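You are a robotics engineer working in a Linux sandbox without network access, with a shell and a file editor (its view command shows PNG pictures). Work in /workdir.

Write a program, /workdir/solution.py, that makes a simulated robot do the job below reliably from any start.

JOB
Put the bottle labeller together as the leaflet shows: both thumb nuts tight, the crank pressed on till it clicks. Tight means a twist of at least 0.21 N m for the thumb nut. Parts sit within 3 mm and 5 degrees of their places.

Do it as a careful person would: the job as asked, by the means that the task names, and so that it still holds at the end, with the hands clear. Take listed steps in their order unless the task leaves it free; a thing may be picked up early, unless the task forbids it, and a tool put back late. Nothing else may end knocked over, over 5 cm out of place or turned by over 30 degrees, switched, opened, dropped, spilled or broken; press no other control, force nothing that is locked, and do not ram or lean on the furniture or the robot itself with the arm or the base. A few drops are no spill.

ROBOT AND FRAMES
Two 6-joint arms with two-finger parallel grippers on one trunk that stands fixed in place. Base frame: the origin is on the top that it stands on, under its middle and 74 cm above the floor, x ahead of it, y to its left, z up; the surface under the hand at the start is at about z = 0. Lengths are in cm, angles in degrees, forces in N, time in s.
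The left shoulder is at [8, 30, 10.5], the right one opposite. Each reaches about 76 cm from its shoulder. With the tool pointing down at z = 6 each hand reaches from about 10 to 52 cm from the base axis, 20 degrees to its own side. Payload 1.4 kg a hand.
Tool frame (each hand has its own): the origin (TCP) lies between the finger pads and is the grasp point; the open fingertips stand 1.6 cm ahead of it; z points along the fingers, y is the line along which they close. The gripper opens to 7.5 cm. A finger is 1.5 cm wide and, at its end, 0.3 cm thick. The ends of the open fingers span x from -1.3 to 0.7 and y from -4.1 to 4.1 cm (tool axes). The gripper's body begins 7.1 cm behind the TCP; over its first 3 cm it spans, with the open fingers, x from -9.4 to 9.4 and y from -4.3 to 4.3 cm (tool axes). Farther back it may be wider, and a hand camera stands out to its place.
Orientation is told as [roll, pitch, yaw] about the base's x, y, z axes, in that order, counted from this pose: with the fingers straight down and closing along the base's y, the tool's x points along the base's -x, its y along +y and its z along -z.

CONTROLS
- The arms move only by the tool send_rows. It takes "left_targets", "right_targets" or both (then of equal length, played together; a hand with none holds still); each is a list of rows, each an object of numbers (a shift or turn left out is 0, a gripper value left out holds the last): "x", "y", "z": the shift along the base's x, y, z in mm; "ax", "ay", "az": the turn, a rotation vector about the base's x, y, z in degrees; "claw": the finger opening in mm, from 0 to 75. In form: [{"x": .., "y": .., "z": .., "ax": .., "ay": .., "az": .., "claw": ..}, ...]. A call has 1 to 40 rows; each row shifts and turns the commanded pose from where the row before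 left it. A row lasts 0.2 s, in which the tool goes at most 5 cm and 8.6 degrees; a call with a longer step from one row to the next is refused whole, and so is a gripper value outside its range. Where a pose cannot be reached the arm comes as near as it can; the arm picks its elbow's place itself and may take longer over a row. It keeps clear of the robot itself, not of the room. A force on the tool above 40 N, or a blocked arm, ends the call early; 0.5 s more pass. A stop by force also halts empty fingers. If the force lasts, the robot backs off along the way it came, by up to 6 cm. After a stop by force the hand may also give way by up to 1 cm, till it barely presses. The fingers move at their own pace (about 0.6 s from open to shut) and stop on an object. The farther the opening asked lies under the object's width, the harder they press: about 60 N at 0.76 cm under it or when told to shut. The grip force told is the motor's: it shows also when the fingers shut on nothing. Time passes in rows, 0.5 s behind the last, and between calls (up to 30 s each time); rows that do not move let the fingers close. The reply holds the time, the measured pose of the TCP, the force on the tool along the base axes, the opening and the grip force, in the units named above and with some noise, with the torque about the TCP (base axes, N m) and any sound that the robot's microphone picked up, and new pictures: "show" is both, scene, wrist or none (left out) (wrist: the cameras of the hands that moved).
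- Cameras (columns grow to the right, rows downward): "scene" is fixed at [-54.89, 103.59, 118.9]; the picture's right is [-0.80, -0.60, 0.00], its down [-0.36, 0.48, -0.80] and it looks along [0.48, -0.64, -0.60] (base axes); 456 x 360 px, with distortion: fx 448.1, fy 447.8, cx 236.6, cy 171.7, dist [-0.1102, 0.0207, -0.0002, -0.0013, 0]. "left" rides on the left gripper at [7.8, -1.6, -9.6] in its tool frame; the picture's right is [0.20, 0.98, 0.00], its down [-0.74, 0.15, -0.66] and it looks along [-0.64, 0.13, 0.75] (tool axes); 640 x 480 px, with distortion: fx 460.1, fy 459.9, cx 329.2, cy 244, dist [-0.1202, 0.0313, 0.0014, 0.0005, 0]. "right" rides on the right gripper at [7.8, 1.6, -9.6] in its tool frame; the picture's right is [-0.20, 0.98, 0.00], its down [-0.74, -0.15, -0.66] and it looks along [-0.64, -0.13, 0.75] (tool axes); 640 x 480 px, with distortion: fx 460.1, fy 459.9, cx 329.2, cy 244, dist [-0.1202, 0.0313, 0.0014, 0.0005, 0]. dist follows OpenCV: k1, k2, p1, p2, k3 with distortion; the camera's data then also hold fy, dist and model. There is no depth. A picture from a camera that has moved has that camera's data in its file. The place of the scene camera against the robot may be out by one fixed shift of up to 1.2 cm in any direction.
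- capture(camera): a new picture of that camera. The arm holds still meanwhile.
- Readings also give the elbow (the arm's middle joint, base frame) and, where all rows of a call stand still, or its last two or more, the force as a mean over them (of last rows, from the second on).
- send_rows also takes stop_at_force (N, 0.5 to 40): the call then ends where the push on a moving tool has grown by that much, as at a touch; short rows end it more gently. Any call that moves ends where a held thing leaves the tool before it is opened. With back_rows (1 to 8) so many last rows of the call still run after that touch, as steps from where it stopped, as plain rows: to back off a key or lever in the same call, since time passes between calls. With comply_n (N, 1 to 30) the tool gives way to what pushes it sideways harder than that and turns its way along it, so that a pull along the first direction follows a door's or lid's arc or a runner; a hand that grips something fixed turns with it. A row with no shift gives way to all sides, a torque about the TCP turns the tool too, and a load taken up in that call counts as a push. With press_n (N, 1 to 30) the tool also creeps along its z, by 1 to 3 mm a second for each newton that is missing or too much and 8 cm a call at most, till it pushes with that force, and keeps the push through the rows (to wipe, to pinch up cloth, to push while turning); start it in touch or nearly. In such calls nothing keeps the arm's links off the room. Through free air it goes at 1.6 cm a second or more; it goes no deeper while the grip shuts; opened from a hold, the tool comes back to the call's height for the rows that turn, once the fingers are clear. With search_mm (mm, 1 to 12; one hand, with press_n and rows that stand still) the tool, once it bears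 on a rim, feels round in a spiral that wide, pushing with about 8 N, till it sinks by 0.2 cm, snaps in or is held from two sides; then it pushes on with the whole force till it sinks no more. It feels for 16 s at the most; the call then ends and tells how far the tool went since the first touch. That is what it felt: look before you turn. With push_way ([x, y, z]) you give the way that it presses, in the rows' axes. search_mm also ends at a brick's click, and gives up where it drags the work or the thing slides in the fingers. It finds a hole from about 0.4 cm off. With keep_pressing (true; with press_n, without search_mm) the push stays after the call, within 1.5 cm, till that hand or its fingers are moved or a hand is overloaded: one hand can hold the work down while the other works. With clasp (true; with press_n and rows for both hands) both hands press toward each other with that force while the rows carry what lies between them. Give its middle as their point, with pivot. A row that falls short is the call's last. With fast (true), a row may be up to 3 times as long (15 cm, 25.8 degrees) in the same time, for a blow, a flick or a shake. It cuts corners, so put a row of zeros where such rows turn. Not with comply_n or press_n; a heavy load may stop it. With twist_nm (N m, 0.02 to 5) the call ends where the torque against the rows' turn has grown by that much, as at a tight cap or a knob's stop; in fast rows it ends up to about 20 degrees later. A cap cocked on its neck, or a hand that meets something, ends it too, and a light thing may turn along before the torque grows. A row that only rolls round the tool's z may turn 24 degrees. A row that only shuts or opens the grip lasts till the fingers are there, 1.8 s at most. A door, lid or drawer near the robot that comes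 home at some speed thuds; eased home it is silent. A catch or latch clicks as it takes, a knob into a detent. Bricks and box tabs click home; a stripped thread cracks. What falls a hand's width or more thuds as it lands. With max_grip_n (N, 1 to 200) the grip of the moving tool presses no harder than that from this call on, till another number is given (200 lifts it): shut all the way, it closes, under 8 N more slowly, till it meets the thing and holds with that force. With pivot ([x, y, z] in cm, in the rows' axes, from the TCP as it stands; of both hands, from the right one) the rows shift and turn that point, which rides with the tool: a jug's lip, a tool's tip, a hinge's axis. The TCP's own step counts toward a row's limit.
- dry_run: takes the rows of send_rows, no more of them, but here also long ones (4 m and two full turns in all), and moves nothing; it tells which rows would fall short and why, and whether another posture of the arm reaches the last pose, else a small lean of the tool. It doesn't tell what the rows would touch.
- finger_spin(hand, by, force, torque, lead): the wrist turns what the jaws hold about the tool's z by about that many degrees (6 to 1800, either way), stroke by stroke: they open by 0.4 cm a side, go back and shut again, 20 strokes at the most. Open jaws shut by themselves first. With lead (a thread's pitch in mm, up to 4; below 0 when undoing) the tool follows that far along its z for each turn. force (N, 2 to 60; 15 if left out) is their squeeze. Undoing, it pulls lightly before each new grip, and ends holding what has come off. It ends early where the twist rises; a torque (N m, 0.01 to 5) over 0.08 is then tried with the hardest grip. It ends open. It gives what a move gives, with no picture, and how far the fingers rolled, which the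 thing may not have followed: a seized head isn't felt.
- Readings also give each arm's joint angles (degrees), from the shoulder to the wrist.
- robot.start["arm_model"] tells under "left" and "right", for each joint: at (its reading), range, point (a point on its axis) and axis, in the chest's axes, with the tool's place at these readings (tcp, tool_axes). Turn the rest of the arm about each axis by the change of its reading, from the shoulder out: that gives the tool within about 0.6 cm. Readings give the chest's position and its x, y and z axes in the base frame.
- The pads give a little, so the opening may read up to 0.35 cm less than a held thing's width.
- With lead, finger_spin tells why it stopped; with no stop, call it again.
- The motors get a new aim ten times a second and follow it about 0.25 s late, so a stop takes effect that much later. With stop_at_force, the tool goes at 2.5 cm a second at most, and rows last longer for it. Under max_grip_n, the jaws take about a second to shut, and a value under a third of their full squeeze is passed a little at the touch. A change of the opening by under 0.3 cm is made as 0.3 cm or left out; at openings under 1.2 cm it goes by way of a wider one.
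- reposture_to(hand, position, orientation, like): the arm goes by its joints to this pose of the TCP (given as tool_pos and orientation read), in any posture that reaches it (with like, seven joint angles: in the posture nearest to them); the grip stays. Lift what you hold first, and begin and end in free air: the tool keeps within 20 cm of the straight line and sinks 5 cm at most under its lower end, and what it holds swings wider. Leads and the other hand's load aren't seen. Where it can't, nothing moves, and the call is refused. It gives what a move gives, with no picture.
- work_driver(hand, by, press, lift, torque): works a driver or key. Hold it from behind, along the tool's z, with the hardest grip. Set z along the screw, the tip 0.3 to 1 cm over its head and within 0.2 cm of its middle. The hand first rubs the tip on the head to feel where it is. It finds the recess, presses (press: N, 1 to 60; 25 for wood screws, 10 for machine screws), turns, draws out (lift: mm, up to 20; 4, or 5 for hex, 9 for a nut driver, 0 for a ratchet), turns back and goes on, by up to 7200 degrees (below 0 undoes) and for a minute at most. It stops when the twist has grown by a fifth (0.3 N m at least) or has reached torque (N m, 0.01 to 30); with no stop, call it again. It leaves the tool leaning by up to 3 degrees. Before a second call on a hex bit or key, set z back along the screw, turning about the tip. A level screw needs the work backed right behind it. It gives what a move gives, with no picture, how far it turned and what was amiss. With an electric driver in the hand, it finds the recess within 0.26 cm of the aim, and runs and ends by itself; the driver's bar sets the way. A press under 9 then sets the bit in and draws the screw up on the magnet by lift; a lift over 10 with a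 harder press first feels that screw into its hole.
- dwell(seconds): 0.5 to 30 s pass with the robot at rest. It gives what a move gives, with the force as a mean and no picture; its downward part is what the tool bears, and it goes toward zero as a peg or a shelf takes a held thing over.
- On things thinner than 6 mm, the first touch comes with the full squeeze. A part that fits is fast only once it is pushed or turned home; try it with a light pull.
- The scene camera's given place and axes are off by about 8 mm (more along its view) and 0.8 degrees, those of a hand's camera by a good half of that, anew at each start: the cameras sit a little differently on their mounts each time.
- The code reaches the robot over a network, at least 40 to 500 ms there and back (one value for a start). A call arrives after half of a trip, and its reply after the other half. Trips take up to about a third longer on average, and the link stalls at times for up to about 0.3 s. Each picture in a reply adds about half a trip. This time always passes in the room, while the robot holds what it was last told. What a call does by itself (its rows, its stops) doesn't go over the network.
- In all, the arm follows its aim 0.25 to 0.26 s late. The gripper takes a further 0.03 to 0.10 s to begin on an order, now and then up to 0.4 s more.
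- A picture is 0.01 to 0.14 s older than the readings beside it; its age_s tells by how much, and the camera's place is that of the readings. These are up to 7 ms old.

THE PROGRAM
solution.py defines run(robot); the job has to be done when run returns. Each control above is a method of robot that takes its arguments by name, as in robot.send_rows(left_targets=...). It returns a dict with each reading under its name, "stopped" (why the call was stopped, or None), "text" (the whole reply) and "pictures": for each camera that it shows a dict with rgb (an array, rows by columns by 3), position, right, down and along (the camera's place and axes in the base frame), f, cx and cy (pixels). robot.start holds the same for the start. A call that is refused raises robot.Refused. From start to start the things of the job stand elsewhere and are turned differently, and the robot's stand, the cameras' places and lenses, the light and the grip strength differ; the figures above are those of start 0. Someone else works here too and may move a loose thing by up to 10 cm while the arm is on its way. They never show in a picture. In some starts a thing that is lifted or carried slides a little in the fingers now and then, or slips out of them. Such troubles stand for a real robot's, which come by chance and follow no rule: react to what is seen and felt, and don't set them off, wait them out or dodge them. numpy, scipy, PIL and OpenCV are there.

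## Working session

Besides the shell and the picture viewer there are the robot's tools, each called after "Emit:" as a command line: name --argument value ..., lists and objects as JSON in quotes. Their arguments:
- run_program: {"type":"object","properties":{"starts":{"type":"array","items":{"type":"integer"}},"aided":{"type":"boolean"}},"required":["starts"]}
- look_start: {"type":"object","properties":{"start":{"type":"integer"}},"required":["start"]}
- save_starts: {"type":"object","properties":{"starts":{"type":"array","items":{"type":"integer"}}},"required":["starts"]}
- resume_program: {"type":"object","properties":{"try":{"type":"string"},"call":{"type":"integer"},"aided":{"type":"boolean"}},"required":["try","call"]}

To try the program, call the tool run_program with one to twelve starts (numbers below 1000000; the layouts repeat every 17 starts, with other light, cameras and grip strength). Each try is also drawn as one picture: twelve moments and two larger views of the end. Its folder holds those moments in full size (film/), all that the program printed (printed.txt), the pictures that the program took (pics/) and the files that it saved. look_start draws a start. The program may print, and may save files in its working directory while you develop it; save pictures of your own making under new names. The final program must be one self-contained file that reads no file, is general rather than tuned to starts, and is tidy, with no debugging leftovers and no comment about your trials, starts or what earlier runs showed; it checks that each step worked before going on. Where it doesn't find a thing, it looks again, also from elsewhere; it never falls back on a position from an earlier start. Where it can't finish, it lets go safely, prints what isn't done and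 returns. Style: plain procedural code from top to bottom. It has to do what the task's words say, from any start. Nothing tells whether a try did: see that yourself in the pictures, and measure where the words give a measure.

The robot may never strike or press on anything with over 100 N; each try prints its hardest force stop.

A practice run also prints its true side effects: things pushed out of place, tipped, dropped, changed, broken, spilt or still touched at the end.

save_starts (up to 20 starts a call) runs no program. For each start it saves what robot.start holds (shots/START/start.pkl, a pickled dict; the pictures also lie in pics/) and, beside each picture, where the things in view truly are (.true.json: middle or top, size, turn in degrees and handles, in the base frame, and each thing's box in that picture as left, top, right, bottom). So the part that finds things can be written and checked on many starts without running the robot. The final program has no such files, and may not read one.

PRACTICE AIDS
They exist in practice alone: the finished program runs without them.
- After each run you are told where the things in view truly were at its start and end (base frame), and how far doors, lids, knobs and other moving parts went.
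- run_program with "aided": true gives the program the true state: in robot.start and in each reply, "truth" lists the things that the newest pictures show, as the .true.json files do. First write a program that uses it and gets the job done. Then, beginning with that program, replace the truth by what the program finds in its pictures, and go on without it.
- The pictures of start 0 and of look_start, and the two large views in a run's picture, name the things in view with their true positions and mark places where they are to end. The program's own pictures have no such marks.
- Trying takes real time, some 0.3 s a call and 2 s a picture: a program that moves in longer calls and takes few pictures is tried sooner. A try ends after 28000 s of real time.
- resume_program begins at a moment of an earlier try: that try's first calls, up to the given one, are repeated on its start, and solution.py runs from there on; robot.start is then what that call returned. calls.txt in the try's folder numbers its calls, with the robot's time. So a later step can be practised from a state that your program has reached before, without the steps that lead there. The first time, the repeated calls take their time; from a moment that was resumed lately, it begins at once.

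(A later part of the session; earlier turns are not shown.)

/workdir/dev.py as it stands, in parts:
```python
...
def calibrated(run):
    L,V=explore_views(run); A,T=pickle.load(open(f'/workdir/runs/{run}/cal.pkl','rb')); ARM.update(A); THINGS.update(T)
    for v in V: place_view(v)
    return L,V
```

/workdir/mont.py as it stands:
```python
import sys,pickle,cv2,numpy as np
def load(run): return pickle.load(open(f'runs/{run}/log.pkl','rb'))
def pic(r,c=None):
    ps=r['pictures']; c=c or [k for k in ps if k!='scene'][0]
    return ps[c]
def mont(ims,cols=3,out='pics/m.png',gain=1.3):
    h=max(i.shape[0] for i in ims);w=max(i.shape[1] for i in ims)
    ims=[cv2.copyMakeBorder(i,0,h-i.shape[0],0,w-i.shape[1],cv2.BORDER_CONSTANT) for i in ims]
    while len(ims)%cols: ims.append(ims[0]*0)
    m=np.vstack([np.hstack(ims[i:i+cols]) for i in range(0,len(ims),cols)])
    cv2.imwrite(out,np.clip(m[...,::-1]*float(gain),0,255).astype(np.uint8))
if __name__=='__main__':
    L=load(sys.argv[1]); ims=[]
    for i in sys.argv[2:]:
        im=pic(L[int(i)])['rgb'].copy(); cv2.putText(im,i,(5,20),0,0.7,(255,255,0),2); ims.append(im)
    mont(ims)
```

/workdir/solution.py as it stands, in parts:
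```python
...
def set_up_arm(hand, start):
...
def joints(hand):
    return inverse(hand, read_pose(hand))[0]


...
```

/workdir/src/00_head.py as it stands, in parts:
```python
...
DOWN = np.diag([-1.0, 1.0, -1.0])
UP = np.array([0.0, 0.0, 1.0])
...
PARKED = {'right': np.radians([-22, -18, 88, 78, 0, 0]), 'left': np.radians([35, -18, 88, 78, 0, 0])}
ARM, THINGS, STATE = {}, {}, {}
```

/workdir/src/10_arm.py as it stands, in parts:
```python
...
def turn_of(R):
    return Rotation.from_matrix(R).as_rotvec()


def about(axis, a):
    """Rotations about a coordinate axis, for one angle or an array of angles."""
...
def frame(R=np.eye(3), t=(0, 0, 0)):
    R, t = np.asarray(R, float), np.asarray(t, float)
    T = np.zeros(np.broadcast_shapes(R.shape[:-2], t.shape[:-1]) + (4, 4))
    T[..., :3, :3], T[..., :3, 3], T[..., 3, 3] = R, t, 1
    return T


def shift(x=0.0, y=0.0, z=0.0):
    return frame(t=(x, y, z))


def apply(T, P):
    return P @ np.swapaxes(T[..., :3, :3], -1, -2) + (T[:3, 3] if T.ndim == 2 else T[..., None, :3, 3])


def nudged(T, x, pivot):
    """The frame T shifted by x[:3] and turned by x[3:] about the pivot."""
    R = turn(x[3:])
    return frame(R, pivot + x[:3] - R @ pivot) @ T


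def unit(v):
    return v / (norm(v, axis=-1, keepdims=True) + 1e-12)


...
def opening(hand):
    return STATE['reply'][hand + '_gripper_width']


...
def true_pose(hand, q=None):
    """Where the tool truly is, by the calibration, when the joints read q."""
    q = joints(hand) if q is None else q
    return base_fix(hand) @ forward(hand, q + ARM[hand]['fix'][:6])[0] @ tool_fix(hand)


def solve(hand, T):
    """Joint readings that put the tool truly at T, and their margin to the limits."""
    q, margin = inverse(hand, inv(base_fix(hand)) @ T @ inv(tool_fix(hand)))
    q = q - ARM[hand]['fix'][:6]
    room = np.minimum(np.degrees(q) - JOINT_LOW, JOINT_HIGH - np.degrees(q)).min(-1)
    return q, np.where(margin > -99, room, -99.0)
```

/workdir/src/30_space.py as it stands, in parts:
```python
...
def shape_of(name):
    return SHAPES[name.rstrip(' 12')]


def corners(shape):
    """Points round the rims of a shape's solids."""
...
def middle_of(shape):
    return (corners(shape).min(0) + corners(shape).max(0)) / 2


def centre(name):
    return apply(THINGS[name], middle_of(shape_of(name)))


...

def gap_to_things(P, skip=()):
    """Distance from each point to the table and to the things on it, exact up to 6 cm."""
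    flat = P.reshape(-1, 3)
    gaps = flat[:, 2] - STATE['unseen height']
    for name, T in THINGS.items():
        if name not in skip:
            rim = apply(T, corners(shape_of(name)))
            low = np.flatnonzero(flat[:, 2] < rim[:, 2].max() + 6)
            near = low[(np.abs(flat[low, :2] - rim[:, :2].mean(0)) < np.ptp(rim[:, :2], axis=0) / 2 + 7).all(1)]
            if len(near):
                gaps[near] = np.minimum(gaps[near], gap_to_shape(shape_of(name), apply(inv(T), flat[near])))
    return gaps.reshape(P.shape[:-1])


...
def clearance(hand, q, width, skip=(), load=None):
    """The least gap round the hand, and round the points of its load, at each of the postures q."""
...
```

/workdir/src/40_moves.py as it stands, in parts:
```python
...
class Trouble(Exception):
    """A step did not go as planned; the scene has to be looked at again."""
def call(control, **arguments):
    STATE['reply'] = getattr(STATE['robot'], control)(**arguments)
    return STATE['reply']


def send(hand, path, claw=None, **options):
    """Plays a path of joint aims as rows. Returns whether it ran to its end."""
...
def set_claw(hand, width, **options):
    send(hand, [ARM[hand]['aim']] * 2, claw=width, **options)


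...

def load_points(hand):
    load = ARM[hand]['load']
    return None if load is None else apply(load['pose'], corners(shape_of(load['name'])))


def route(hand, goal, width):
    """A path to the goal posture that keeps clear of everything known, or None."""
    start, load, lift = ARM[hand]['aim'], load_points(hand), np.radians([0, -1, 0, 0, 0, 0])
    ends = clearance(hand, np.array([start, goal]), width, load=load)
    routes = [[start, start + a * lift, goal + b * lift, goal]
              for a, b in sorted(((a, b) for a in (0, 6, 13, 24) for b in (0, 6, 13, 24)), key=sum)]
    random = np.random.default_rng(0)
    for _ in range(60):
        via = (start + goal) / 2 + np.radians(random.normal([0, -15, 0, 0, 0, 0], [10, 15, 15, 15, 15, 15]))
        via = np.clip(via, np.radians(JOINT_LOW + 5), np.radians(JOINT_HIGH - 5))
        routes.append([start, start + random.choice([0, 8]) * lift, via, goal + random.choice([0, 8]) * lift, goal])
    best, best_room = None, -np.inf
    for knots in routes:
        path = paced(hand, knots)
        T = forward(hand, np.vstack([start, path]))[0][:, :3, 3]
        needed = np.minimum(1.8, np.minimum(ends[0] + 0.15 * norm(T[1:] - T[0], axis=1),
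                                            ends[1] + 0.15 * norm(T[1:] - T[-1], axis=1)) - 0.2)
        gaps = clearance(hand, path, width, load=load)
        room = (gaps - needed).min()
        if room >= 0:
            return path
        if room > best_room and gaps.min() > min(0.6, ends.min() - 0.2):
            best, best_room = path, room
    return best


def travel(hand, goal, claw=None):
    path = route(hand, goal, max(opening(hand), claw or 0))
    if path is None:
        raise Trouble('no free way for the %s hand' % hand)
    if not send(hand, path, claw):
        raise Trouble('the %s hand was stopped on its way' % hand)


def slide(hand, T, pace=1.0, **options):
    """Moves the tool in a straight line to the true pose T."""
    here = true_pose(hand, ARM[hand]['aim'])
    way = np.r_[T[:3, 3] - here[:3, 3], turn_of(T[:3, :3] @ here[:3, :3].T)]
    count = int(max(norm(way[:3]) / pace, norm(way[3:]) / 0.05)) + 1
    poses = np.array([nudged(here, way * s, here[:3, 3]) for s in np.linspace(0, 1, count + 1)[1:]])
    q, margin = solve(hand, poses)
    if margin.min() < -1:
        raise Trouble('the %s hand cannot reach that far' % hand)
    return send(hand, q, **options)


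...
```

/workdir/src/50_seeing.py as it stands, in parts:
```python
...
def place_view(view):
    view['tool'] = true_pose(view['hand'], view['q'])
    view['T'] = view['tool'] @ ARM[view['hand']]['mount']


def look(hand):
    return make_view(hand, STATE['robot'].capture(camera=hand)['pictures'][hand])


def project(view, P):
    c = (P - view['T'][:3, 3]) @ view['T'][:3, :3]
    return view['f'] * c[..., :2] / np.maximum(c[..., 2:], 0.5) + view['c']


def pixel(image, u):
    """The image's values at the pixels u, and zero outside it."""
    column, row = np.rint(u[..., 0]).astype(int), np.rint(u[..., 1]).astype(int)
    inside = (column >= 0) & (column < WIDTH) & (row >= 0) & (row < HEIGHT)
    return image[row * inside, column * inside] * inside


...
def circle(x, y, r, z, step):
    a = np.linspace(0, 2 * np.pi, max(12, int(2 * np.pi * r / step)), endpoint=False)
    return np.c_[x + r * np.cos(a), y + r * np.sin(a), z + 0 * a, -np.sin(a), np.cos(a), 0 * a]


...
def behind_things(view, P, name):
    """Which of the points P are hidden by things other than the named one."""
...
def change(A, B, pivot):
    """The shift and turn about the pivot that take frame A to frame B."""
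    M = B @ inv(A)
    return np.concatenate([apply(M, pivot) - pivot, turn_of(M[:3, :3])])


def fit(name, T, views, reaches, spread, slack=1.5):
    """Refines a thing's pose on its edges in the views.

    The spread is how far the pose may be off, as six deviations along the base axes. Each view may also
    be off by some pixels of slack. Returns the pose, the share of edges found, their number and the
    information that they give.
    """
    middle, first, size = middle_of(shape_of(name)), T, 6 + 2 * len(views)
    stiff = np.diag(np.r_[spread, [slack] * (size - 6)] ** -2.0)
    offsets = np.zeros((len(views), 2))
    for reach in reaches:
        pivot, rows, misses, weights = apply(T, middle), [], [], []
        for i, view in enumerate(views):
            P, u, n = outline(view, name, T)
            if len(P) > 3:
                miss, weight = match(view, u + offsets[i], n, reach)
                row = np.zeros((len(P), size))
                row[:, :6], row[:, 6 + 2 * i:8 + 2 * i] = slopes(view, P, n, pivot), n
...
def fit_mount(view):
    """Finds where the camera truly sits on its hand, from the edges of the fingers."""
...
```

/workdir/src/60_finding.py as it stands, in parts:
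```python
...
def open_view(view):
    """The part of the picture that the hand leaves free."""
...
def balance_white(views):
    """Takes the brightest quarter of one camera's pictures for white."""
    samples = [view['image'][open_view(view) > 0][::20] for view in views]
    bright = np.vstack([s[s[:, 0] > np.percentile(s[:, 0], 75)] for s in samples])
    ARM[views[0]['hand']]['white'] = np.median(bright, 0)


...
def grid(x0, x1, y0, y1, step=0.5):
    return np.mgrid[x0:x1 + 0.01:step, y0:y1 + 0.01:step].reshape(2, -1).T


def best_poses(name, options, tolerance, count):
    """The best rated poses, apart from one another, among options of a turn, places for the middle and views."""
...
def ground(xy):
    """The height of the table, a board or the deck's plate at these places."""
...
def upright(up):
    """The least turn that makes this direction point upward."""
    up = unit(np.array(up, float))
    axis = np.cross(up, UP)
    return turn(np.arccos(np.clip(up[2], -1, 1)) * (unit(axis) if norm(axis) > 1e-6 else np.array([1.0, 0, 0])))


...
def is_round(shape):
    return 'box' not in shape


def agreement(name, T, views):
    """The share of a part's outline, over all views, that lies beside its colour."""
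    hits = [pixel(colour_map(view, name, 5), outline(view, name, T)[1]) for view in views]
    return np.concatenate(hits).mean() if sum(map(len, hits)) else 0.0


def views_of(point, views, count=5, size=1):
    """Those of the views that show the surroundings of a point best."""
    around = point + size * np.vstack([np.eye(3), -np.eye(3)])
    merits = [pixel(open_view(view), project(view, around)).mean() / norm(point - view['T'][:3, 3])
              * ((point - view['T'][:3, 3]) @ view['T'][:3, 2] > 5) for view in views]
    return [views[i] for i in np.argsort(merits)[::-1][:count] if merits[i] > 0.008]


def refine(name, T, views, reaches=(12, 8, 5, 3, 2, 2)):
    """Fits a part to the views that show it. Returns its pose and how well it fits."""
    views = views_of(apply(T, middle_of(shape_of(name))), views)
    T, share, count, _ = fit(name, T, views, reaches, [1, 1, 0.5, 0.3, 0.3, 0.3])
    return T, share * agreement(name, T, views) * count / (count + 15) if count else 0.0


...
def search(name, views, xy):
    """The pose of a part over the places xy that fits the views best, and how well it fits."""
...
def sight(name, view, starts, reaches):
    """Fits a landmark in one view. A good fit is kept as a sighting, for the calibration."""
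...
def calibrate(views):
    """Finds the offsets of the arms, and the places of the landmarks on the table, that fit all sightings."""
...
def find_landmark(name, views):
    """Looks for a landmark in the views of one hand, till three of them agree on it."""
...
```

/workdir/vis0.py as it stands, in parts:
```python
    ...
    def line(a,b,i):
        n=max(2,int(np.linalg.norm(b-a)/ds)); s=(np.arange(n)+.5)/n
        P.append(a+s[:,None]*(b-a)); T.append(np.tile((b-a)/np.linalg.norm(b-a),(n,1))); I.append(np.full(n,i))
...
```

```bash
cd /workdir && python - <<'E'
s=open('src/50_seeing.py').read()
s=s.replace('''def fit(name, T, views, reaches, spread, slack=1.5):
    """Refines a thing's pose on its edges in the views.

    The spread is how far the pose may be off, as six deviations along the base axes. Each view may also
    be off by some pixels of slack. Returns the pose, the share of edges found, their number and the
    information that they give.
    """
    middle, first, size = middle_of(shape_of(name)), T, 6 + 2 * len(views)
    stiff = np.diag(np.r_[spread, [slack] * (size - 6)] ** -2.0)
''','''def fit(name, T, views, reaches, spread, slack=1.5, axes=np.eye(3)):
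    """Refines a thing's pose on its edges in the views.

    The spread is how far the pose may be off, as six deviations along the axes. Each view may also
    be off by some pixels of slack. Returns the pose, the share of edges found, their number and the
    information that they give.
    """
    middle, first, size = middle_of(shape_of(name)), T, 6 + 2 * len(views)
    stiff = np.diag(np.r_[spread, np.repeat(slack * np.ones(len(views)), 2)] ** -2.0)
    stiff[:6, :6] = np.kron(np.eye(2), axes) @ stiff[:6, :6] @ np.kron(np.eye(2), axes.T)
''')
open('src/50_seeing.py','w').write(s)

s=open('src/40_moves.py').read()
a=s.index("def load_points"); b=s.index("def route")
s=s[:a]+'''def load_points(hand):
    load = ARM[hand]['load']
    if load:
        rim = corners(shape_of(load['name']))
        return apply(load['pose'], np.vstack([rim, rim[::3] * (0.5, 0.5, 1), rim[:2] * (0, 0, 1)]))


'''+s[b:]
a=s.index("def slide")
s=s[:a]+'''def aimed(hand):
    return true_pose(hand, ARM[hand]['aim'])


def slide(hand, T, pace=1.0, **options):
    """Moves the aim in a straight line to the true pose T."""
    here = aimed(hand)
    way = change(here, T, here[:3, 3])
    count = int(max(norm(way[:3]) / pace, norm(way[3:]) / 0.05)) + 1
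    q, margin = solve(hand, np.array([nudged(here, way * (i + 1) / count, here[:3, 3]) for i in range(count)]))
    if margin.min() < -1.5:
        raise Trouble('the %s hand cannot reach that far' % hand)
    if not send(hand, q, **options):
        raise Trouble('the %s hand was stopped' % hand)


def miss(hand, T, point):
    """The shift and turn that would take the tool to T, as they show at a point that rides with the tool."""
    here = true_pose(hand)
    return change(here, T, apply(here, point))


def correct(hand, x, point, pace=0.5):
    slide(hand, nudged(aimed(hand), x, apply(aimed(hand), point)), pace)


def home_in(hand, T, way, heights, point=np.zeros(3)):
    """Goes to each of the heights over T, along the way, making up for what the soft joints fall short."""
    for height in heights:
        x = miss(hand, shift(*height * way) @ T, point)
        along = x[:3] @ way * way
        correct(hand, np.r_[along + 0.8 * (x[:3] - along), 0.7 * x[3:]], point)


def rise(hand, way=UP, least=2.0):
    """Backs off along the way till the hand and its load are clear of things, as far as the arm reaches."""
    here, heights = aimed(hand), np.arange(0.5, 14, 0.5)
    q, margin = solve(hand, frame(t=heights[:, None] * way) @ here)
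    count = np.argmin(np.r_[margin > 0, False])
    if count:
        gaps = clearance(hand, q[:count], opening(hand), load=load_points(hand))
        last = np.argmax(np.minimum(gaps, 1.5) - 9 * (heights[:count] < least) + 0.001 * np.minimum(heights[:count], least))
        slide(hand, shift(*heights[last] * way) @ here, 0.6)


def park(hand):
    if np.abs(ARM[hand]['aim'] - PARKED[hand]).max() > 0.05:
        travel(hand, PARKED[hand])


def make_room(hand):
    park('left' if hand == 'right' else 'right')
'''
open('src/40_moves.py','w').write(s)
E
cat > src/70_looking.py <<'E'


# ---------------------------------------------------------------- looking around

SIDES = {'left': (13, 54, -9, 33), 'right': (13, 54, -64, -9)}
RANDOM = np.random.default_rng(0)


def viewpoints(hand, points, distances, tries=4000):
    """Free postures in which the hand's camera looks down at one of the points."""
    R = about(2, RANDOM.uniform(-np.pi, np.pi, tries)) @ about(0, RANDOM.uniform(-0.9, 0.9, tries)) \
        @ about(1, RANDOM.uniform(-0.6, 1.0, tries)) @ DOWN
    seen = apply(ARM[hand]['mount'], unit(np.array([0, -0.2, 1])) * RANDOM.uniform(*distances, (tries, 1)))
    T = frame(R, RANDOM.choice(points, tries) - (R @ seen[..., None])[..., 0])
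    q, margin = solve(hand, T)
    across = T[:, 1, 3] > 10 if hand == 'right' else T[:, 1, 3] < -18
    q = q[(margin > 4) & ((T @ ARM[hand]['mount'])[:, 2, 2] < -0.55) & ~across][:500]
    return q[clearance(hand, q, 7.5) > 1.8] if len(q) else q


def inspect(hand, points, count, distances, name=None):
    """Takes pictures of the points, or of the named thing that they belong to, from several sides."""
    make_room(hand)
    q = viewpoints(hand, points, distances)[:120 if name else None]
    if not len(q):
        raise Trouble('the %s hand finds no place to look from' % hand)
    cameras = [dict(ARM[hand]['view'], T=T) for T in true_pose(hand, q) @ ARM[hand]['mount']]
    rays = np.array([camera['T'][:3, 3] - points for camera in cameras])
    worth = np.array([pixel(open_view(ARM[hand]['view']), project(camera, points)) for camera in cameras])
    worth = worth * np.minimum(distances[0] / norm(rays, axis=2), 1) * (unit(rays)[..., 2] > 0.45)
    if name:
        worth *= [~behind_things(camera, points, name) for camera in cameras]
    rays, chosen, here = unit(rays), [], ARM[hand]['aim']
    for _ in range(count):
        i = np.argmax(worth.mean(1) * (1 - 0.06 * np.abs(q - here).max(1)))
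        worth *= np.where(worth[i] > 0, np.clip(0.7 * norm(rays - rays[i], axis=2), 0.05, 0.6), 1)
        chosen.append(q[i])
    views = []
    while chosen:
        travel(hand, chosen.pop(np.abs(np.array(chosen) - ARM[hand]['aim']).max(1).argmin()), 7.5)
        views.append(look(hand))
    return views


def scan(hand, xy, count):
    return inspect(hand, np.c_[xy, np.full(len(xy), 2.0)], count, (26, 35))


def set_up_camera(hand, views):
    ARM[hand]['mount'] = max((fit_mount(view) for view in views), key=lambda found: found[1])[0]
    for view in views + [ARM[hand]['view']]:
        view.pop('open', None)
        place_view(view)
    balance_white(views)


def find_leaflet(views):
    lean, places = about(1, -np.radians(54.5)), grid(54, 67, -24, 8, 0.8)
    views = views_of(np.array([54, -8, 5.0]), views, 6, 14)
    options = [(about(2, yaw) @ lean, np.c_[places, np.full(len(places), 13.1)], views)
               for yaw in np.radians(np.arange(-16, 17, 2))]
    fits = [fit('leaflet', T, views, (14, 9, 6, 4, 3), [1, 1, 0.1, 0.005, 0.02, 0.05], 3)
            for T in best_poses('leaflet', options, 7, 4)]
    T, share, count, _ = max(fits, key=lambda found: found[1])
    if share > 0.55 and count > 200:
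        THINGS['leaflet'] = shift(-0.6) @ T


def side_of(name):
    """The hand on whose side a part is, or belongs as long as it has not been found."""
    if name in THINGS:
        return 'left' if centre(name)[1] > -4 else 'right'
    return 'left' if 'reel' in name or 'nut' in name else 'right'


def survey():
    """Calibrates both arms and finds the deck, the boards, the leaflet and the parts."""
    views = {}
    for hand in ARM:
        travel(hand, PARKED[hand], 7.5)
        ARM[hand]['view'] = look(hand)
    for hand, count in (('right', 14), ('left', 11)):
        x0, x1, y0, y1 = SIDES[hand]
        views[hand] = scan(hand, grid(x0, x1, y0 - 8 * (hand == 'left'), y1 + 8 * (hand == 'right'), 2), count)
        set_up_camera(hand, views[hand])
    for name, hand in (('deck', 'right'), ('right board', 'right'), ('left board', 'left'), ('deck', 'left')):
        if not find_landmark(name, views[hand]):
            views[hand] += scan(hand, grid(*LANDMARKS[name], 2), 6)
            if not find_landmark(name, views[hand][-6:]):
                raise Trouble('the %s was not found' % name)
        calibrate(views['left'] + views['right'])
    for reaches in ((14, 9, 6, 4, 3, 2), (5, 3, 2, 2)):
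        for view in views['left'] + views['right']:
            for name in LANDMARKS:
                sight(name, view, [THINGS[name]], reaches)
        calibrate(views['left'] + views['right'])
    THINGS['holders'] = THINGS['right board']
    find_leaflet(views['left'] + views['right'])
    for name in sorted(SEATS, key=lambda part: ('guide' in part, 'crank' in part)):
        hand = side_of(name)
        T, score = search(name, views[hand], grid(*SIDES[hand]))
        if score > FOUND:
            THINGS[name] = T
    STATE['unseen height'] = 0
    STATE['wall'] = min([-58.5] + [apply(T, corners(shape_of(name)))[:, 1].min() for name, T in THINGS.items()
                                   if centre(name)[0] > 30]) - 1.5


def levelled(name, T):
    """The pose set exactly flat, if the part nearly is so and the ground under it is level."""
    shape = shape_of(name)
    under = ground(apply(T, corners(shape))[:, :2])
    up = min((np.array(way) for way in ((0, 0, 1), (0, 0, -1))), key=lambda way: norm(T[:3, :3] @ way - UP))
    if np.ptp(under) > 0 or norm(T[:3, :3] @ up - UP) > 0.12 * 3 / np.ptp(corners(shape), axis=0).max() + 0.05:
        return T
    return nudged(T, np.r_[0, 0, 0, turn_of(upright(T[:3, :3] @ up))], apply(T, middle_of(shape)))


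def locate(name, hand):
    """Looks closely at a part, and looks further and further for it if it is not where it was. Returns the views."""
    if name in THINGS:
        views = inspect(hand, apply(THINGS[name], corners(shape_of(name))), 3, (16, 24), name)
        T, score = refine(name, THINGS[name], views)
        if score > FOUND:
            THINGS[name] = levelled(name, T)
            return views
        STATE['last seen'][name] = centre(name)
        del THINGS[name]
    areas = [(side, grid(*SIDES[side]), 10) for side in sorted(SIDES, key=lambda side: side != hand)]
    if name in STATE['last seen']:
        x, y, _ = STATE['last seen'][name]
        areas.insert(0, (hand, grid(max(x - 12, 10), min(x + 12, 56), max(y - 12, -66), min(y + 12, 35)), 6))
    for side, xy, count in areas:
        T, score = search(name, scan(side, xy[::13], count), xy)
        if score > FOUND:
            THINGS[name] = T
            break
    raise Trouble('the %s was not where it was expected' % name)
E
cat > src/80_planning.py <<'E'


# ---------------------------------------------------------------- grasps
# A grip is a frame of the tool in the part's frame: the fingers close across a point of the part,
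# leaning about their closing line. A part's symmetries give further grasps with the same grip.

def grips(point, width, tilts, yaws=(0,), cost=0.0):
    found = []
    for pad, extra in (((0, 0, 0.8), 0), ((0.2, 0, 1.2), 1.2)):
        for yaw, tilt in np.radians([(yaw, tilt) for yaw in yaws for tilt in tilts]):
            pose = frame(about(2, yaw) @ about(1, tilt) @ DOWN, point) @ shift(*-np.array(pad))
            found.append(dict(pose=pose, width=width, open=min(7.5, width + 1.8), cost=cost + extra + 1.2 * abs(tilt),
                              square=tilt == 0 and not extra))
    return found


def symmetries(count, height=None):
    """Turns about a part's axis, also with the part upside down if a height is given."""
    turns = frame(about(2, np.arange(count) * 2 * np.pi / count))
    return turns if height is None else np.vstack([turns, turns @ frame(about(1, np.pi), (0, 0, height))])


SLIGHT, STEEP = (0, -12, 12, -24, 24, -36, 36), (0, -15, 15, -30, 30, -42, 42, -52, 52, -62, 62, -75, 75, -90, 90)
HANDLING = {
    'reel plate': dict(grips=grips((0, 0, 1.55), 3.7, SLIGHT), same=symmetries(24), force=40),
    'label reel': dict(grips=grips((0, 0, 3.4), 5.8, STEEP), same=symmetries(24, 4.5), force=20),
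    'reel cover': dict(grips=grips((0, 0, 1.95), 2.58, SLIGHT), same=symmetries(24), force=40),
    'thumb nut': dict(grips=grips((0, 0, 1.05), 2.96, STEEP), same=symmetries(24), force=40),
    'guide roller': dict(grips=grips((0, 0, 4.0), 2.2, STEEP), same=symmetries(24, 5), force=50),
    'press roller': dict(grips=grips((0, 0, 4.0), 3.2, STEEP), same=symmetries(24, 5), force=50),
    'bridge bar': dict(grips=grips((0, 0, 0.5), 2.6, SLIGHT), same=symmetries(2, 0.8), force=60),
    'peel plate': dict(grips=grips((0, 0, 4.6), 0.5, SLIGHT) + grips((0, 0, 4.6), 4.0, STEEP, (90,), 1.0),
                       same=symmetries(2, 5.6), force=50),
    'winding spool': dict(grips=grips((0, 0, 5.25), 5.2, STEEP[:11], range(0, 90, 15)), same=symmetries(4, 5.4), force=60),
    'crank': dict(grips=grips((4, 0, 3.3), 1.52, STEEP, (90, -90)) + grips((0, 0, 1.3), 2.4, SLIGHT, (0, 180)),
                  same=symmetries(1), force=60),
}
RELAY_COST = 5.0


def handling(name):
    return HANDLING[name.rstrip(' 12')]


def way_out(tool):
    """The steepest way that lies in the plane of the fingers."""
    closing = tool[..., :3, 1]
    return unit(UP - closing * closing[..., 2:])


def canonical(name, T):
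    """The same pose, with a round part turned about its axis so that its y axis lies level."""
    if len(handling(name)['same']) < 24 or T[2, 2] ** 2 > 0.9999:
        return T
    return T @ frame(about(2, np.arctan2(T[2, 1], T[2, 0])))


def rate_grasps(name, T, heights=(0, 1.5, 3.5)):
    """For each hand and grip, the cost of the best grasp of a part that lies at T, and the tool's pose for it."""
    how, known, rated = handling(name), THINGS.get(name), []
    THINGS[name] = T
    tools = canonical(name, T) @ how['same'] @ np.array([grip['pose'] for grip in how['grips']])[:, None]
    widths = np.array([grip['open'] for grip in how['grips']])
    for hand in ARM:
        poses = frame(t=np.array(heights)[:, None, None, None] * way_out(tools)) @ tools
        q, margin = solve(hand, poses)
        across = tools[..., 1, 3] > 8 if hand == 'right' else tools[..., 1, 3] < -16
        fair = (margin.min(0) > 3) & (tools[..., 2, 2] < -0.3) & (np.abs(tools[..., 2, 1]) < 0.5) & ~across
        costs = np.where(fair, 6 / np.maximum(margin.min(0), 3) + 2 * np.abs(tools[..., 2, 1]), np.inf)
        for level in q:
            for width in set(widths):
                among = np.isfinite(costs) & (widths == width)[:, None]
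                if among.any():
                    gaps = clearance(hand, level[among], width)
                    costs[among] += np.where(gaps > 0.03, 0.4 / (np.clip(gaps, 0, 0.8) + 0.1) - 0.44, np.inf)
        rated += [dict(hand=hand, grip=grip, cost=row.min(), tool=choices[row.argmin()])
                  for grip, row, choices in zip(how['grips'], costs, tools)]
    THINGS[name] = known
    if known is None:
        del THINGS[name]
    return rated


def best_move(source, target):
    """The cheapest way to take a part from one pose to another with one grip: its cost and both grasps."""
    return min(((a['cost'] + b['cost'] + a['grip']['cost'], a, b) for a, b in zip(source, target)), key=lambda m: m[0])


def free_spots(name, count=2):
    """Level, free places on the table between the arms, where a part can be set down."""
    xy, shape = grid(14, 30, -30, 6, 1), shape_of(name)
    reach = norm(corners(shape)[:, :2] - middle_of(shape)[:2], axis=1).max() + 0.8
    level = np.ptp(ground(xy[:, None] + reach * circle(0, 0, 1, 0, 0.4)[:, :2]), axis=1) == 0
    room = gap_to_things(np.c_[xy, np.full(len(xy), 6.0)], skip=[name]) + np.minimum(
        gap_to_things(np.c_[xy, np.full(len(xy), 2.0)], skip=[name], table=False) - reach, 4)
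    merit, spots = np.where(level, room - 0.25 * norm(xy - (20, -8), axis=1), -99), []
    for _ in range(count):
        best = xy[merit.argmax()]
        merit[norm(xy - best, axis=1) < 7] = -99
        spots.append(np.r_[best, ground(best[None])])
    return spots


def resting_at(name, R, spot):
    rim = corners(shape_of(name)) @ R.T
    return frame(R, spot - np.r_[(R @ middle_of(shape_of(name)))[:2], rim[:, 2].min()])


def plan(name):
    """The next move of a part: the grasp where it lies, the grasp where it goes, and whether that is its seat."""
    T, goal = THINGS[name], seat(name)
    here = rate_grasps(name, T)
    there = rate_grasps(name, goal, (0, 1.5, SEATS[name][3] - SEATS[name][2] + HOVER))
    for grasp in there:
        if 'nut' in name and not (grasp['grip']['square'] and grasp['hand'] == 'right'):
            grasp['cost'] = np.inf
    best = (*best_move(here, there), True)
    spots = free_spots(name)
    stands = []
    if best[0] > RELAY_COST + 2 and name not in ('crank', 'peel plate'):
        yaws = [0] if is_round(shape_of(name)) else np.radians([0, 45, 90, 135])
        for pose in [resting_at(name, about(2, yaw), spot) for spot in spots for yaw in yaws]:
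            grasps = rate_grasps(name, pose)
            stands.append((grasps, best_move(grasps, there)[0] + RELAY_COST))
            cost, take, put = best_move(here, grasps)
            best = min(best, (cost + stands[-1][1], take, put, False), key=lambda move: move[0])
    if best[0] > 2 * RELAY_COST + 4 and abs(T[2, 2]) < 0.5:
        lying = T[:3, :3] if name == 'crank' else upright(T[:3, :3] @ unit(T[2, :3] * (1, 1, 0))) @ T[:3, :3]
        for yaw in np.radians(np.arange(0, 360, 30)):
            grasps = rate_grasps(name, resting_at(name, about(2, yaw) @ lying, spots[0]))
            rest = min(best_move(grasps, target)[0] + cost for target, cost in stands + [(there, 0)])
            cost, take, put = best_move(here, grasps)
            best = min(best, (cost + RELAY_COST + rest, take, put, False), key=lambda move: move[0])
    if not np.isfinite(best[0]):
        raise Trouble('no grasp was found for the %s' % name)
    return best
E
python - <<'E'
s=open('/workdir/src/30_space.py').read()
s=s.replace('''def gap_to_things(P, skip=()):''','''def gap_to_things(P, skip=(), table=True):''')
s=s.replace("""    gaps = flat[:, 2] - STATE['unseen height']
""","""    gaps = flat[:, 2] - (STATE['unseen height'] if table else -20)
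""")
open('/workdir/src/30_space.py','w').write(s)
s=open('/workdir/src/20_shapes.py').read()
s+='''
# The parts in the leaflet's order: x, y and z of the seat on the deck, and the height at which the part enters.
SEATS = {
    'reel plate': (1.8, 7.2, 1.0, 9.45), 'label reel': (1.8, 7.2, 1.4, 9.45), 'reel cover': (1.8, 7.2, 5.3, 9.45),
    'thumb nut 1': (1.8, 7.2, 7.65, 9.45), 'guide roller 1': (-5, 0.4, 1.0, 7.35), 'guide roller 2': (-5, -3.2, 1.0, 7.35),
    'press roller': (-5, -10.4, 1.0, 7.35), 'bridge bar': (-5, -5, 6.3, 8.45), 'thumb nut 2': (-5, -6.8, 7.1, 8.45),
    'peel plate': (2.03, -11.01, 1.0, 2.45), 'winding spool': (3.55, -4.5, 1.0, 7.65), 'crank': (3.55, -4.5, 6.5, 7.65)}
HOVER = 1.6
FOUND = 0.33
'''
open('/workdir/src/20_shapes.py','w').write(s)
E
cat > src/85_tmp.py <<'E'
def seat(name):
    return THINGS['deck'] @ shift(*SEATS[name][:3])
E
cat > t17.py <<'E'
from dev import *
import time,sys
def show(m):
    c,a,b,fin=m; g=a['grip']; R=g['pose'][:3,:3]
    f=lambda x:'(%.1f tilt %.0f at %s)'%(x['cost'],np.degrees(np.arccos(-x['tool'][2,2])),x['tool'][:3,3].round())
    return '%.1f %s gc%.1f %s %s %s'%(c,a['hand'],g['cost'],f(a),f(b),'SEAT' if fin else 'relay')
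if __name__=='__main__':
  for run in sys.argv[1:]:
    L,V=calibrated(run); THINGS.update(pickle.load(open(f'runs/{run}/things.pkl','rb'))); STATE['wall']=-60
    for n in SEATS:
        for k in range(3):
            t0=time.time()
            try: m=plan(n)
            except Trouble as e: print(e); break
            print(n.ljust(15),'%.1fs'%(time.time()-t0),show(m))
            if m[3]: break
            THINGS[n]=m[2]['tool']@inv(m[2]['grip']['pose'])
        THINGS[n]=seat(n)
E
python t17.py 008_start16 008_start9
```

```text
right mount 0.87 [-0.44  0.05  0.61 -0.   -0.    0.  ]
left mount 0.85 [-0.42  0.31  0.38 -0.    0.    0.  ]
reel plate      0.2s 2.3 left gc1.7 (0.2 tilt 24 at [41. 24.  3.]) (0.4 tilt 24 at [36. -8.  4.]) SEAT
label reel      0.2s 1.1 left gc0.6 (0.3 tilt 30 at [25. 28.  5.]) (0.2 tilt 30 at [35. -8.  5.]) SEAT
reel cover      0.2s 2.5 left gc1.7 (0.3 tilt 24 at [36. 10.  4.]) (0.5 tilt 24 at [36. -8.  8.]) SEAT
thumb nut 1     0.6s 9.5 left gc2.1 (0.6 tilt 3 at [20.  3.  2.]) (0.4 tilt 42 at [ 19. -14.   2.]) relay
thumb nut 1     0.4s 1.5 right gc0.0 (1.0 tilt 0 at [ 19. -15.   2.]) (0.5 tilt 0 at [36. -8. 10.]) SEAT
guide roller 1  0.4s 0.8 right gc0.3 (0.2 tilt 16 at [ 36. -36.   5.]) (0.3 tilt 15 at [ 29. -15.   6.]) SEAT
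guide roller 2  0.2s 0.8 right gc0.0 (0.3 tilt 1 at [ 29. -44.   5.]) (0.5 tilt 0 at [ 29. -19.   6.]) SEAT
press roller    0.2s 1.0 right gc0.6 (0.2 tilt 31 at [ 36. -53.   5.]) (0.2 tilt 30 at [ 29. -26.   6.]) SEAT
no grasp was found for the bridge bar
thumb nut 2     0.6s 8.9 right gc1.5 (0.6 tilt 36 at [26.  1.  2.]) (0.4 tilt 15 at [ 19. -15.   2.]) relay
thumb nut 2     0.4s 1.3 right gc0.0 (1.0 tilt nan at [ 19. -15.   2.]) (0.4 tilt 0 at [ 29. -22.   9.]) SEAT
peel plate      0.1s 1.2 right gc0.8 (0.2 tilt 37 at [ 42. -54.   6.]) (0.2 tilt 36 at [ 36. -26.   6.]) SEAT
winding spool   0.2s 1.3 right gc0.9 (0.2 tilt 43 at [ 25. -56.   7.]) (0.2 tilt 42 at [ 37. -20.   7.]) SEAT
crank           0.3s 14.2 right gc3.1 (1.3 tilt 5 at [ 36. -44.   3.]) (1.1 tilt 5 at [ 17. -10.   2.]) relay
crank           0.1s 3.7 right gc2.1 (1.3 tilt 46 at [ 17. -11.   2.]) (0.3 tilt 42 at [ 42. -21.  11.]) SEAT
right mount 0.96 [ 0.57 -0.05 -0.14  0.01  0.    0.  ]
left mount 0.95 [-0.15 -0.31  0.53  0.    0.   -0.  ]
reel plate      0.2s 2.5 left gc1.7 (0.4 tilt 30 at [40. 27.  3.]) (0.4 tilt 24 at [36. -8.  4.]) SEAT
label reel      0.2s 1.1 left gc0.6 (0.3 tilt 29 at [21. 20.  5.]) (0.2 tilt 30 at [36. -8.  5.]) SEAT
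reel cover      0.1s 2.5 left gc1.7 (0.3 tilt 24 at [41.  9.  4.]) (0.5 tilt 24 at [36. -8.  8.]) SEAT
thumb nut 1     0.6s 9.2 left gc1.2 (0.4 tilt 1 at [27. 13.  3.]) (0.4 tilt 0 at [20. -8.  2.]) relay
thumb nut 1     0.4s 2.2 right gc0.0 (1.0 tilt 0 at [20. -8.  2.]) (1.2 tilt 0 at [36. -8. 10.]) SEAT
guide roller 1  0.4s 0.9 right gc0.3 (0.2 tilt 16 at [ 29. -38.   5.]) (0.3 tilt 15 at [ 30. -15.   6.]) SEAT
guide roller 2  1.4s 12.0 right gc2.8 (0.3 tilt 16 at [ 50. -41.   2.]) (0.3 tilt 15 at [ 20. -10.   2.]) relay
guide roller 2  0.2s 3.7 right gc2.3 (0.5 tilt 38 at [ 20. -10.   2.]) (0.8 tilt 52 at [ 30. -20.   6.]) SEAT
press roller    0.2s 1.0 right gc0.6 (0.1 tilt 31 at [ 37. -51.   5.]) (0.3 tilt 30 at [ 29. -26.   6.]) SEAT
no grasp was found for the bridge bar
thumb nut 2     0.2s 3.2 right gc0.0 (2.6 tilt 1 at [31.  8.  3.]) (0.5 tilt 0 at [ 30. -22.   9.]) SEAT
peel plate      0.1s 1.0 right gc0.5 (0.3 tilt 25 at [ 42. -53.   6.]) (0.2 tilt 24 at [ 36. -26.   6.]) SEAT
winding spool   0.2s 0.9 right gc0.3 (0.2 tilt 15 at [ 40. -39.   7.]) (0.4 tilt 15 at [ 38. -20.   7.]) SEAT
crank           0.3s 14.7 right gc3.1 (2.9 tilt 6 at [ 39. -32.   3.]) (0.4 tilt 6 at [20. -6.  3.]) relay
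crank           0.1s 3.3 right gc1.3 (1.0 tilt 27 at [20. -6.  2.]) (1.0 tilt 62 at [ 42. -20.  10.]) SEAT/workdir/t17.py:5: RuntimeWarning: invalid value encountered in arccos
  f=lambda x:'(%.1f tilt %.0f at %s)'%(x['cost'],np.degrees(np.arccos(-x['tool'][2,2])),x['tool'][:3,3].round())
```

```bash
cd /workdir && rm src/85_tmp.py && sed -i "s/grips((0, 0, 0.5), 2.6, SLIGHT)/grips((0, 0, 0.5), 2.6, SLIGHT, (90,))/" src/80_planning.py && python - <<'E'
s=open('src/40_moves.py').read()
a=s.index("def travel"); b=s.index("def aimed")
s=s[:a]+'''def travel(hand, goal, width=None):
    """Goes to a posture. The fingers close to the width before it, or open to it afterwards."""
    if width and width < opening(hand) - 0.3:
        set_claw(hand, width)
    path = route(hand, goal, opening(hand))
    if path is None:
        raise Trouble('no free way for the %s hand' % hand)
    if not send(hand, path):
        raise Trouble('the %s hand was stopped on its way' % hand)
    if width and width > opening(hand) + 0.3:
        set_claw(hand, width)


'''+s[b:]
open('src/40_moves.py','w').write(s)
E
cat > src/85_handling.py <<'E'


# ---------------------------------------------------------------- handling parts

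def seat(name):
    return THINGS['deck'] @ shift(*SEATS[name][:3])


def score_in(name, T, view):
    _, share, count, _ = fit(name, T, [view], (3, 2), [0.03] * 3 + [0.003] * 3, 1.5)
    return share * agreement(name, T, [view]) if count > 15 else None


def is_holding(hand):
    load = ARM[hand]['load']
    return bool(load) and -min(0.7, 0.8 * load['grip']['width']) < opening(hand) - load['grip']['width'] < 0.4


def take(name, grasp, views):
    """Grasps a part where it lies, after a last look at it, and lifts it."""
    hand, grip = grasp['hand'], grasp['grip']
    on_part, way = inv(THINGS[name]) @ grasp['tool'], way_out(grasp['tool'])
    make_room(hand)
    travel(hand, solve(hand, shift(*3.5 * way) @ grasp['tool'])[0], grip['open'])
    home_in(hand, grasp['tool'], way, (3.0, 2.6))
    view = look(hand)
    T = fit(name, THINGS[name], views + [view], (10, 6, 4, 3, 2), [0.5, 0.5, 0.3, 0.03, 0.03, 0.03],
            [3] * len(views) + [0.3])[0]
    score = score_in(name, T, view)
    note('take', name, score=score, moved=change(THINGS[name], T, centre(name)), view=view, items=[(name, T)])
    if score is not None and score < 0.25:
        raise Trouble('the %s is no longer where it was' % name)
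    THINGS[name] = levelled(name, T)
    tool = THINGS[name] @ on_part
    home_in(hand, tool, way, (2.1, 1.6, 1.0, 0.4, 0.1, 0))
    send(hand, [ARM[hand]['aim']] * 5, claw=0, max_grip_n=handling(name)['force'])
    STATE['last seen'][name] = centre(name)
    ARM[hand]['load'] = dict(name=name, grip=grip, pose=inv(grip['pose']))
    off = (inv(true_pose(hand)) @ tool)[:3, 3] * (1, 0, 1)
    ARM[hand]['load']['pose'] = shift(*off) @ inv(grip['pose'])
    note('closed', name, width=opening(hand), off=off, force=STATE['reply'][hand + '_finger_force'])
    del THINGS[name]
    if not is_holding(hand):
        raise Trouble('the fingers missed the %s' % name)
    rise(hand)


def see_load(hand, view):
    """Finds how the part sits in the fingers."""
    load, tool = ARM[hand]['load'], view['tool']
    if not is_holding(hand):
        raise Trouble('the %s has slipped out of the fingers' % load['name'])
    T, share, count, _ = fit(load['name'], tool @ load['pose'], [view], (14, 9, 6, 4, 3, 2),
                             [0.1, 0.05, 0.1, 0.01, 0.03, 0.01], 0.01, tool[:3, :3])
    note('load', load['name'], share=share, count=count, moved=change(load['pose'], inv(tool) @ T, load['pose'][:3, 3]),
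         view=view, items=[(load['name'], T)])
    if share > 0.35:
        load['pose'] = inv(tool) @ T


def see_deck(view):
    """The deck's pose as it shows from here."""
    T, share, count, _ = fit('deck', THINGS['deck'], [view], (14, 9, 6, 4, 3, 2), [0.3, 0.3, 0.1, 0.004, 0.004, 0.01], 0.01)
    note('deck', 'deck', share=share, count=count, moved=change(THINGS['deck'], T, centre('deck')), view=view, items=[('deck', T)])
    return T


def height_over(hand, T):
    """How high the held part is over the pose T."""
    return (true_pose(hand) @ ARM[hand]['load']['pose'])[2, 3] - T[2, 3]


def lower(hand, T, end, step):
    """Lowers the held part straight toward the pose T, to the end height. Returns whether it got there."""
    while True:
        height = height_over(hand, T)
        target = max(end, height - step)
        correct(hand, np.r_[0, 0, target - height, 0, 0, 0], np.zeros(3), 0.3)
        note('lower', '', target=target, height=height_over(hand, T), miss=miss(hand, T @ inv(ARM[hand]['load']['pose']), ARM[hand]['load']['pose'][:3, 3]), force=np.array(STATE['reply'][hand + '_force']))
        if height_over(hand, T) > target + 0.22:
            return False
        if target == end:
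            return True


def let_go(hand):
    load = ARM[hand]['load']
    THINGS[load['name']] = true_pose(hand) @ load['pose']
    ARM[hand]['load'] = None
    send(hand, [ARM[hand]['aim']] * 3, claw=load['grip']['open'], max_grip_n=200)
    rise(hand, way_out(aimed(hand)), 3.0)


def set_down(grasp):
    """Sets the held part down on the table."""
    hand = grasp['hand']
    rest = grasp['tool'] @ inv(grasp['grip']['pose'])
    travel(hand, solve(hand, shift(z=2.5) @ grasp['tool'])[0])
    see_load(hand, look(hand))
    pose = ARM[hand]['load']['pose']
    home_in(hand, rest @ inv(pose), UP, (1.8, 1.2, 0.6), pose[:3, 3])
    lower(hand, rest, -0.45, 0.3)
    correct(hand, np.r_[0, 0, 0.15, 0, 0, 0], np.zeros(3))
    let_go(hand)


def bring_over(name, grasp):
    """Brings the held part just over its pin, by sight. Returns the pose of its seat."""
    hand, entry = grasp['hand'], SEATS[name][3] - SEATS[name][2]
    load = ARM[hand]['load']
    on_deck = inv(THINGS['deck']) @ grasp['tool'] @ inv(grasp['grip']['pose'])
    goal = THINGS['deck'] @ on_deck
    travel(hand, solve(hand, shift(z=entry + HOVER) @ grasp['tool'])[0])
    for heights in ((1.4, 1.2), (1.0, 0.8, 0.6)):
        home_in(hand, goal @ inv(load['pose']), UP, entry + np.array(heights), load['pose'][:3, 3])
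        view = look(hand)
        see_load(hand, view)
        goal = see_deck(view) @ on_deck
    for height in (0.5, 0.4, 0.33, 0.27, 0.22, 0.2, 0.2, 0.2):
        home_in(hand, goal @ inv(load['pose']), UP, [entry + height], load['pose'][:3, 3])
        x = miss(hand, goal @ inv(load['pose']), load['pose'][:3, 3])
        note('over', name, miss=x + (0, 0, entry, 0, 0, 0))
        if height < 0.35 and norm(x[:2]) < 0.03:
            break
    return goal


def feel_in(hand):
    """Lets the held part feel its way onto what it rests on."""
    reply = call('send_rows', **{hand + '_targets': [{}] * 3}, press_n=8, search_mm=4, push_way=[0, 0, -1])
    note('search', '', text=reply['text'])
    ARM[hand]['aim'] = joints(hand)


def insert(name, grasp):
    hand, entry = grasp['hand'], SEATS[name][3] - SEATS[name][2]
    goal = bring_over(name, grasp)
    if 'nut' in name:
        lower(hand, goal, 0, 0.3)
        for _ in range(5):
            reply = call('finger_spin', hand=hand, by=1800, force=15, torque=0.3, lead=1.25)
            note('spin', name, text=reply['text'])
            ARM[hand]['aim'] = joints(hand)
            note('look', name, view=look(hand), items=[])
            if 'twist' in reply['text']:
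                break
        let_go(hand)
        THINGS[name] = seat(name)
        return
    for _ in range(3):
        if height_over(hand, goal) > entry - 0.6:
            lower(hand, goal, max(entry - 0.8, -0.3), 0.35)
        if height_over(hand, goal) < entry - 0.5:
            lower(hand, goal, -0.35, 0.6)
        if height_over(hand, goal) < 0.25 or name == 'crank' and height_over(hand, goal) < entry - 0.4:
            break
        note('look', name, view=look(hand), items=[])
        feel_in(hand)
    else:
        raise Trouble('the %s did not go onto its place' % name)
    let_go(hand)
    THINGS[name] = seat(name)
    note('look', name, view=look(hand), items=[(name, seat(name))])


def mount(name):
    """Takes a part to its seat, by way of the table if it has to be gripped anew."""
    hand = side_of(name)
    for _ in range(4):
        views = locate(name, hand)
        _, source, target, final = plan(name)
        note('plan', name, hand=source['hand'], final=final, costs=np.array([source['cost'], target['cost'], source['grip']['cost']]), tilts=np.degrees(np.arccos(-0.99999 * np.array([source['tool'][2, 2], target['tool'][2, 2]]))), at=centre(name))
        take(name, source, views)
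        if final:
            return insert(name, target)
        set_down(target)
        hand = 'right'
    raise Trouble('the %s could not be brought into a good grip' % name)


def recover():
    for hand in ARM:
        load = ARM[hand]['load']
        if load and not is_holding(hand):
            STATE['last seen'][load['name']] = true_pose(hand)[:3, 3]
            ARM[hand]['load'] = None
            send(hand, [ARM[hand]['aim']] * 3, claw=load['grip']['open'], max_grip_n=200)
        rise(hand)
        if ARM[hand]['load']:
            name, R = load['name'], (true_pose(hand) @ load['pose'])[:3, :3]
            grasps = rate_grasps(name, resting_at(name, upright(R[:, 2]) @ R, free_spots(name)[0]))
            set_down(next(g for g in grasps if g['hand'] == hand and g['grip'] is load['grip']))


def run(robot):
    STATE.update({'robot': robot, 'reply': robot.start, 'wall': -58.5, 'unseen height': 9.5, 'sightings': [], 'last seen': {}})
    for hand in PARKED:
        set_up_arm(hand, robot.start)
    survey()
    note('survey', '', missing=[name for name in list(SEATS) + ['leaflet'] if name not in THINGS])
    for name in SEATS:
        for attempt in range(3):
            try:
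                mount(name)
                break
            except Trouble as trouble:
                print(trouble)
                note('trouble', name, text=str(trouble) + ' | ' + str(STATE['reply']['stopped']))
                recover()
    for hand in ARM:
        park(hand)
E
cat > hooks.py <<'E'


# ---------------------------------------------------------------- DEV
import pickle, time, traceback, copy
_LOG, _PICS, _N = [], [], [0]
def _fmt(k, v):
    if isinstance(v, np.ndarray) and v.shape == (6,): v = v * [10, 10, 10, 57.3, 57.3, 57.3]; return k + '=[' + ' '.join('%.1f' % x for x in v) + ']'
    if isinstance(v, np.ndarray): return k + '=[' + ' '.join('%.2f' % x for x in v.ravel()) + ']'
    if isinstance(v, (float, np.floating)): return '%s=%.2f' % (k, v)
    return '%s=%s' % (k, v)
def note(tag, name, view=None, items=(), **k):
    line = '%4d %6.0f %s %s ' % (_N[0], STATE['reply']['time_s'], tag, name) + ' '.join(_fmt(a, b) for a, b in k.items())
    if view is not None:
        line += ' pic%d' % view['id']; _PICS[view['id']].setdefault('items', []).extend(items)
    open('log.txt', 'a').write(line + '\n')
_make_view = make_view
def make_view(hand, picture):
    v = _make_view(hand, picture); v['id'] = len(_PICS)
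    _PICS.append(dict(hand=hand, picture={**picture, 'rgb': cv2.imencode('.jpg', picture['rgb'], [1, 97, cv2.IMWRITE_JPEG_SAMPLING_FACTOR, cv2.IMWRITE_JPEG_SAMPLING_FACTOR_444])[1]}, width=v['width'], call=_N[0],
                      load=v['load'] and dict(name=v['load']['name'], pose=v['load']['pose'].copy()), things=dict(THINGS)))
    return v
class _Robot:
    def __init__(s, r): s.r = r; s.start = r.start; s.Refused = r.Refused
    def __getattr__(s, n):
        def f(**k):
            _N[0] += 1; r = getattr(s.r, n)(**k)
            _LOG.append(dict(n=_N[0], control=n, args=k, aim={h: ARM[h]['aim'].copy() for h in ARM}, reply={a: b for a, b in r.items() if a != 'pictures'}))
            return r
        return f
def _dump(robot):
    pickle.dump(dict(log=_LOG, pics=_PICS, arm={h: {k: v for k, v in a.items() if k != 'view'} for h, a in ARM.items()}, things=THINGS, wall=STATE['wall']), open('dev.pkl', 'wb'))
_run = run
def run(robot):
    t0 = time.time()
    try: _run(_Robot(robot))
    except Exception: print(traceback.format_exc()[-1500:])
    finally: _dump(robot); print('real %.0f s, %d calls, %d pics' % (time.time() - t0, _N[0], len(_PICS)))
E
cat > build.sh <<'E'
#!/bin/bash
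cd /workdir; cat src/*.py hooks.py "$@" > solution.py; python -c "import ast;ast.parse(open('solution.py').read())"; python -m pyflakes solution.py 2>/dev/null; wc -l solution.py
E
chmod +x build.sh; ./build.sh
```

```text
1479 solution.py
```

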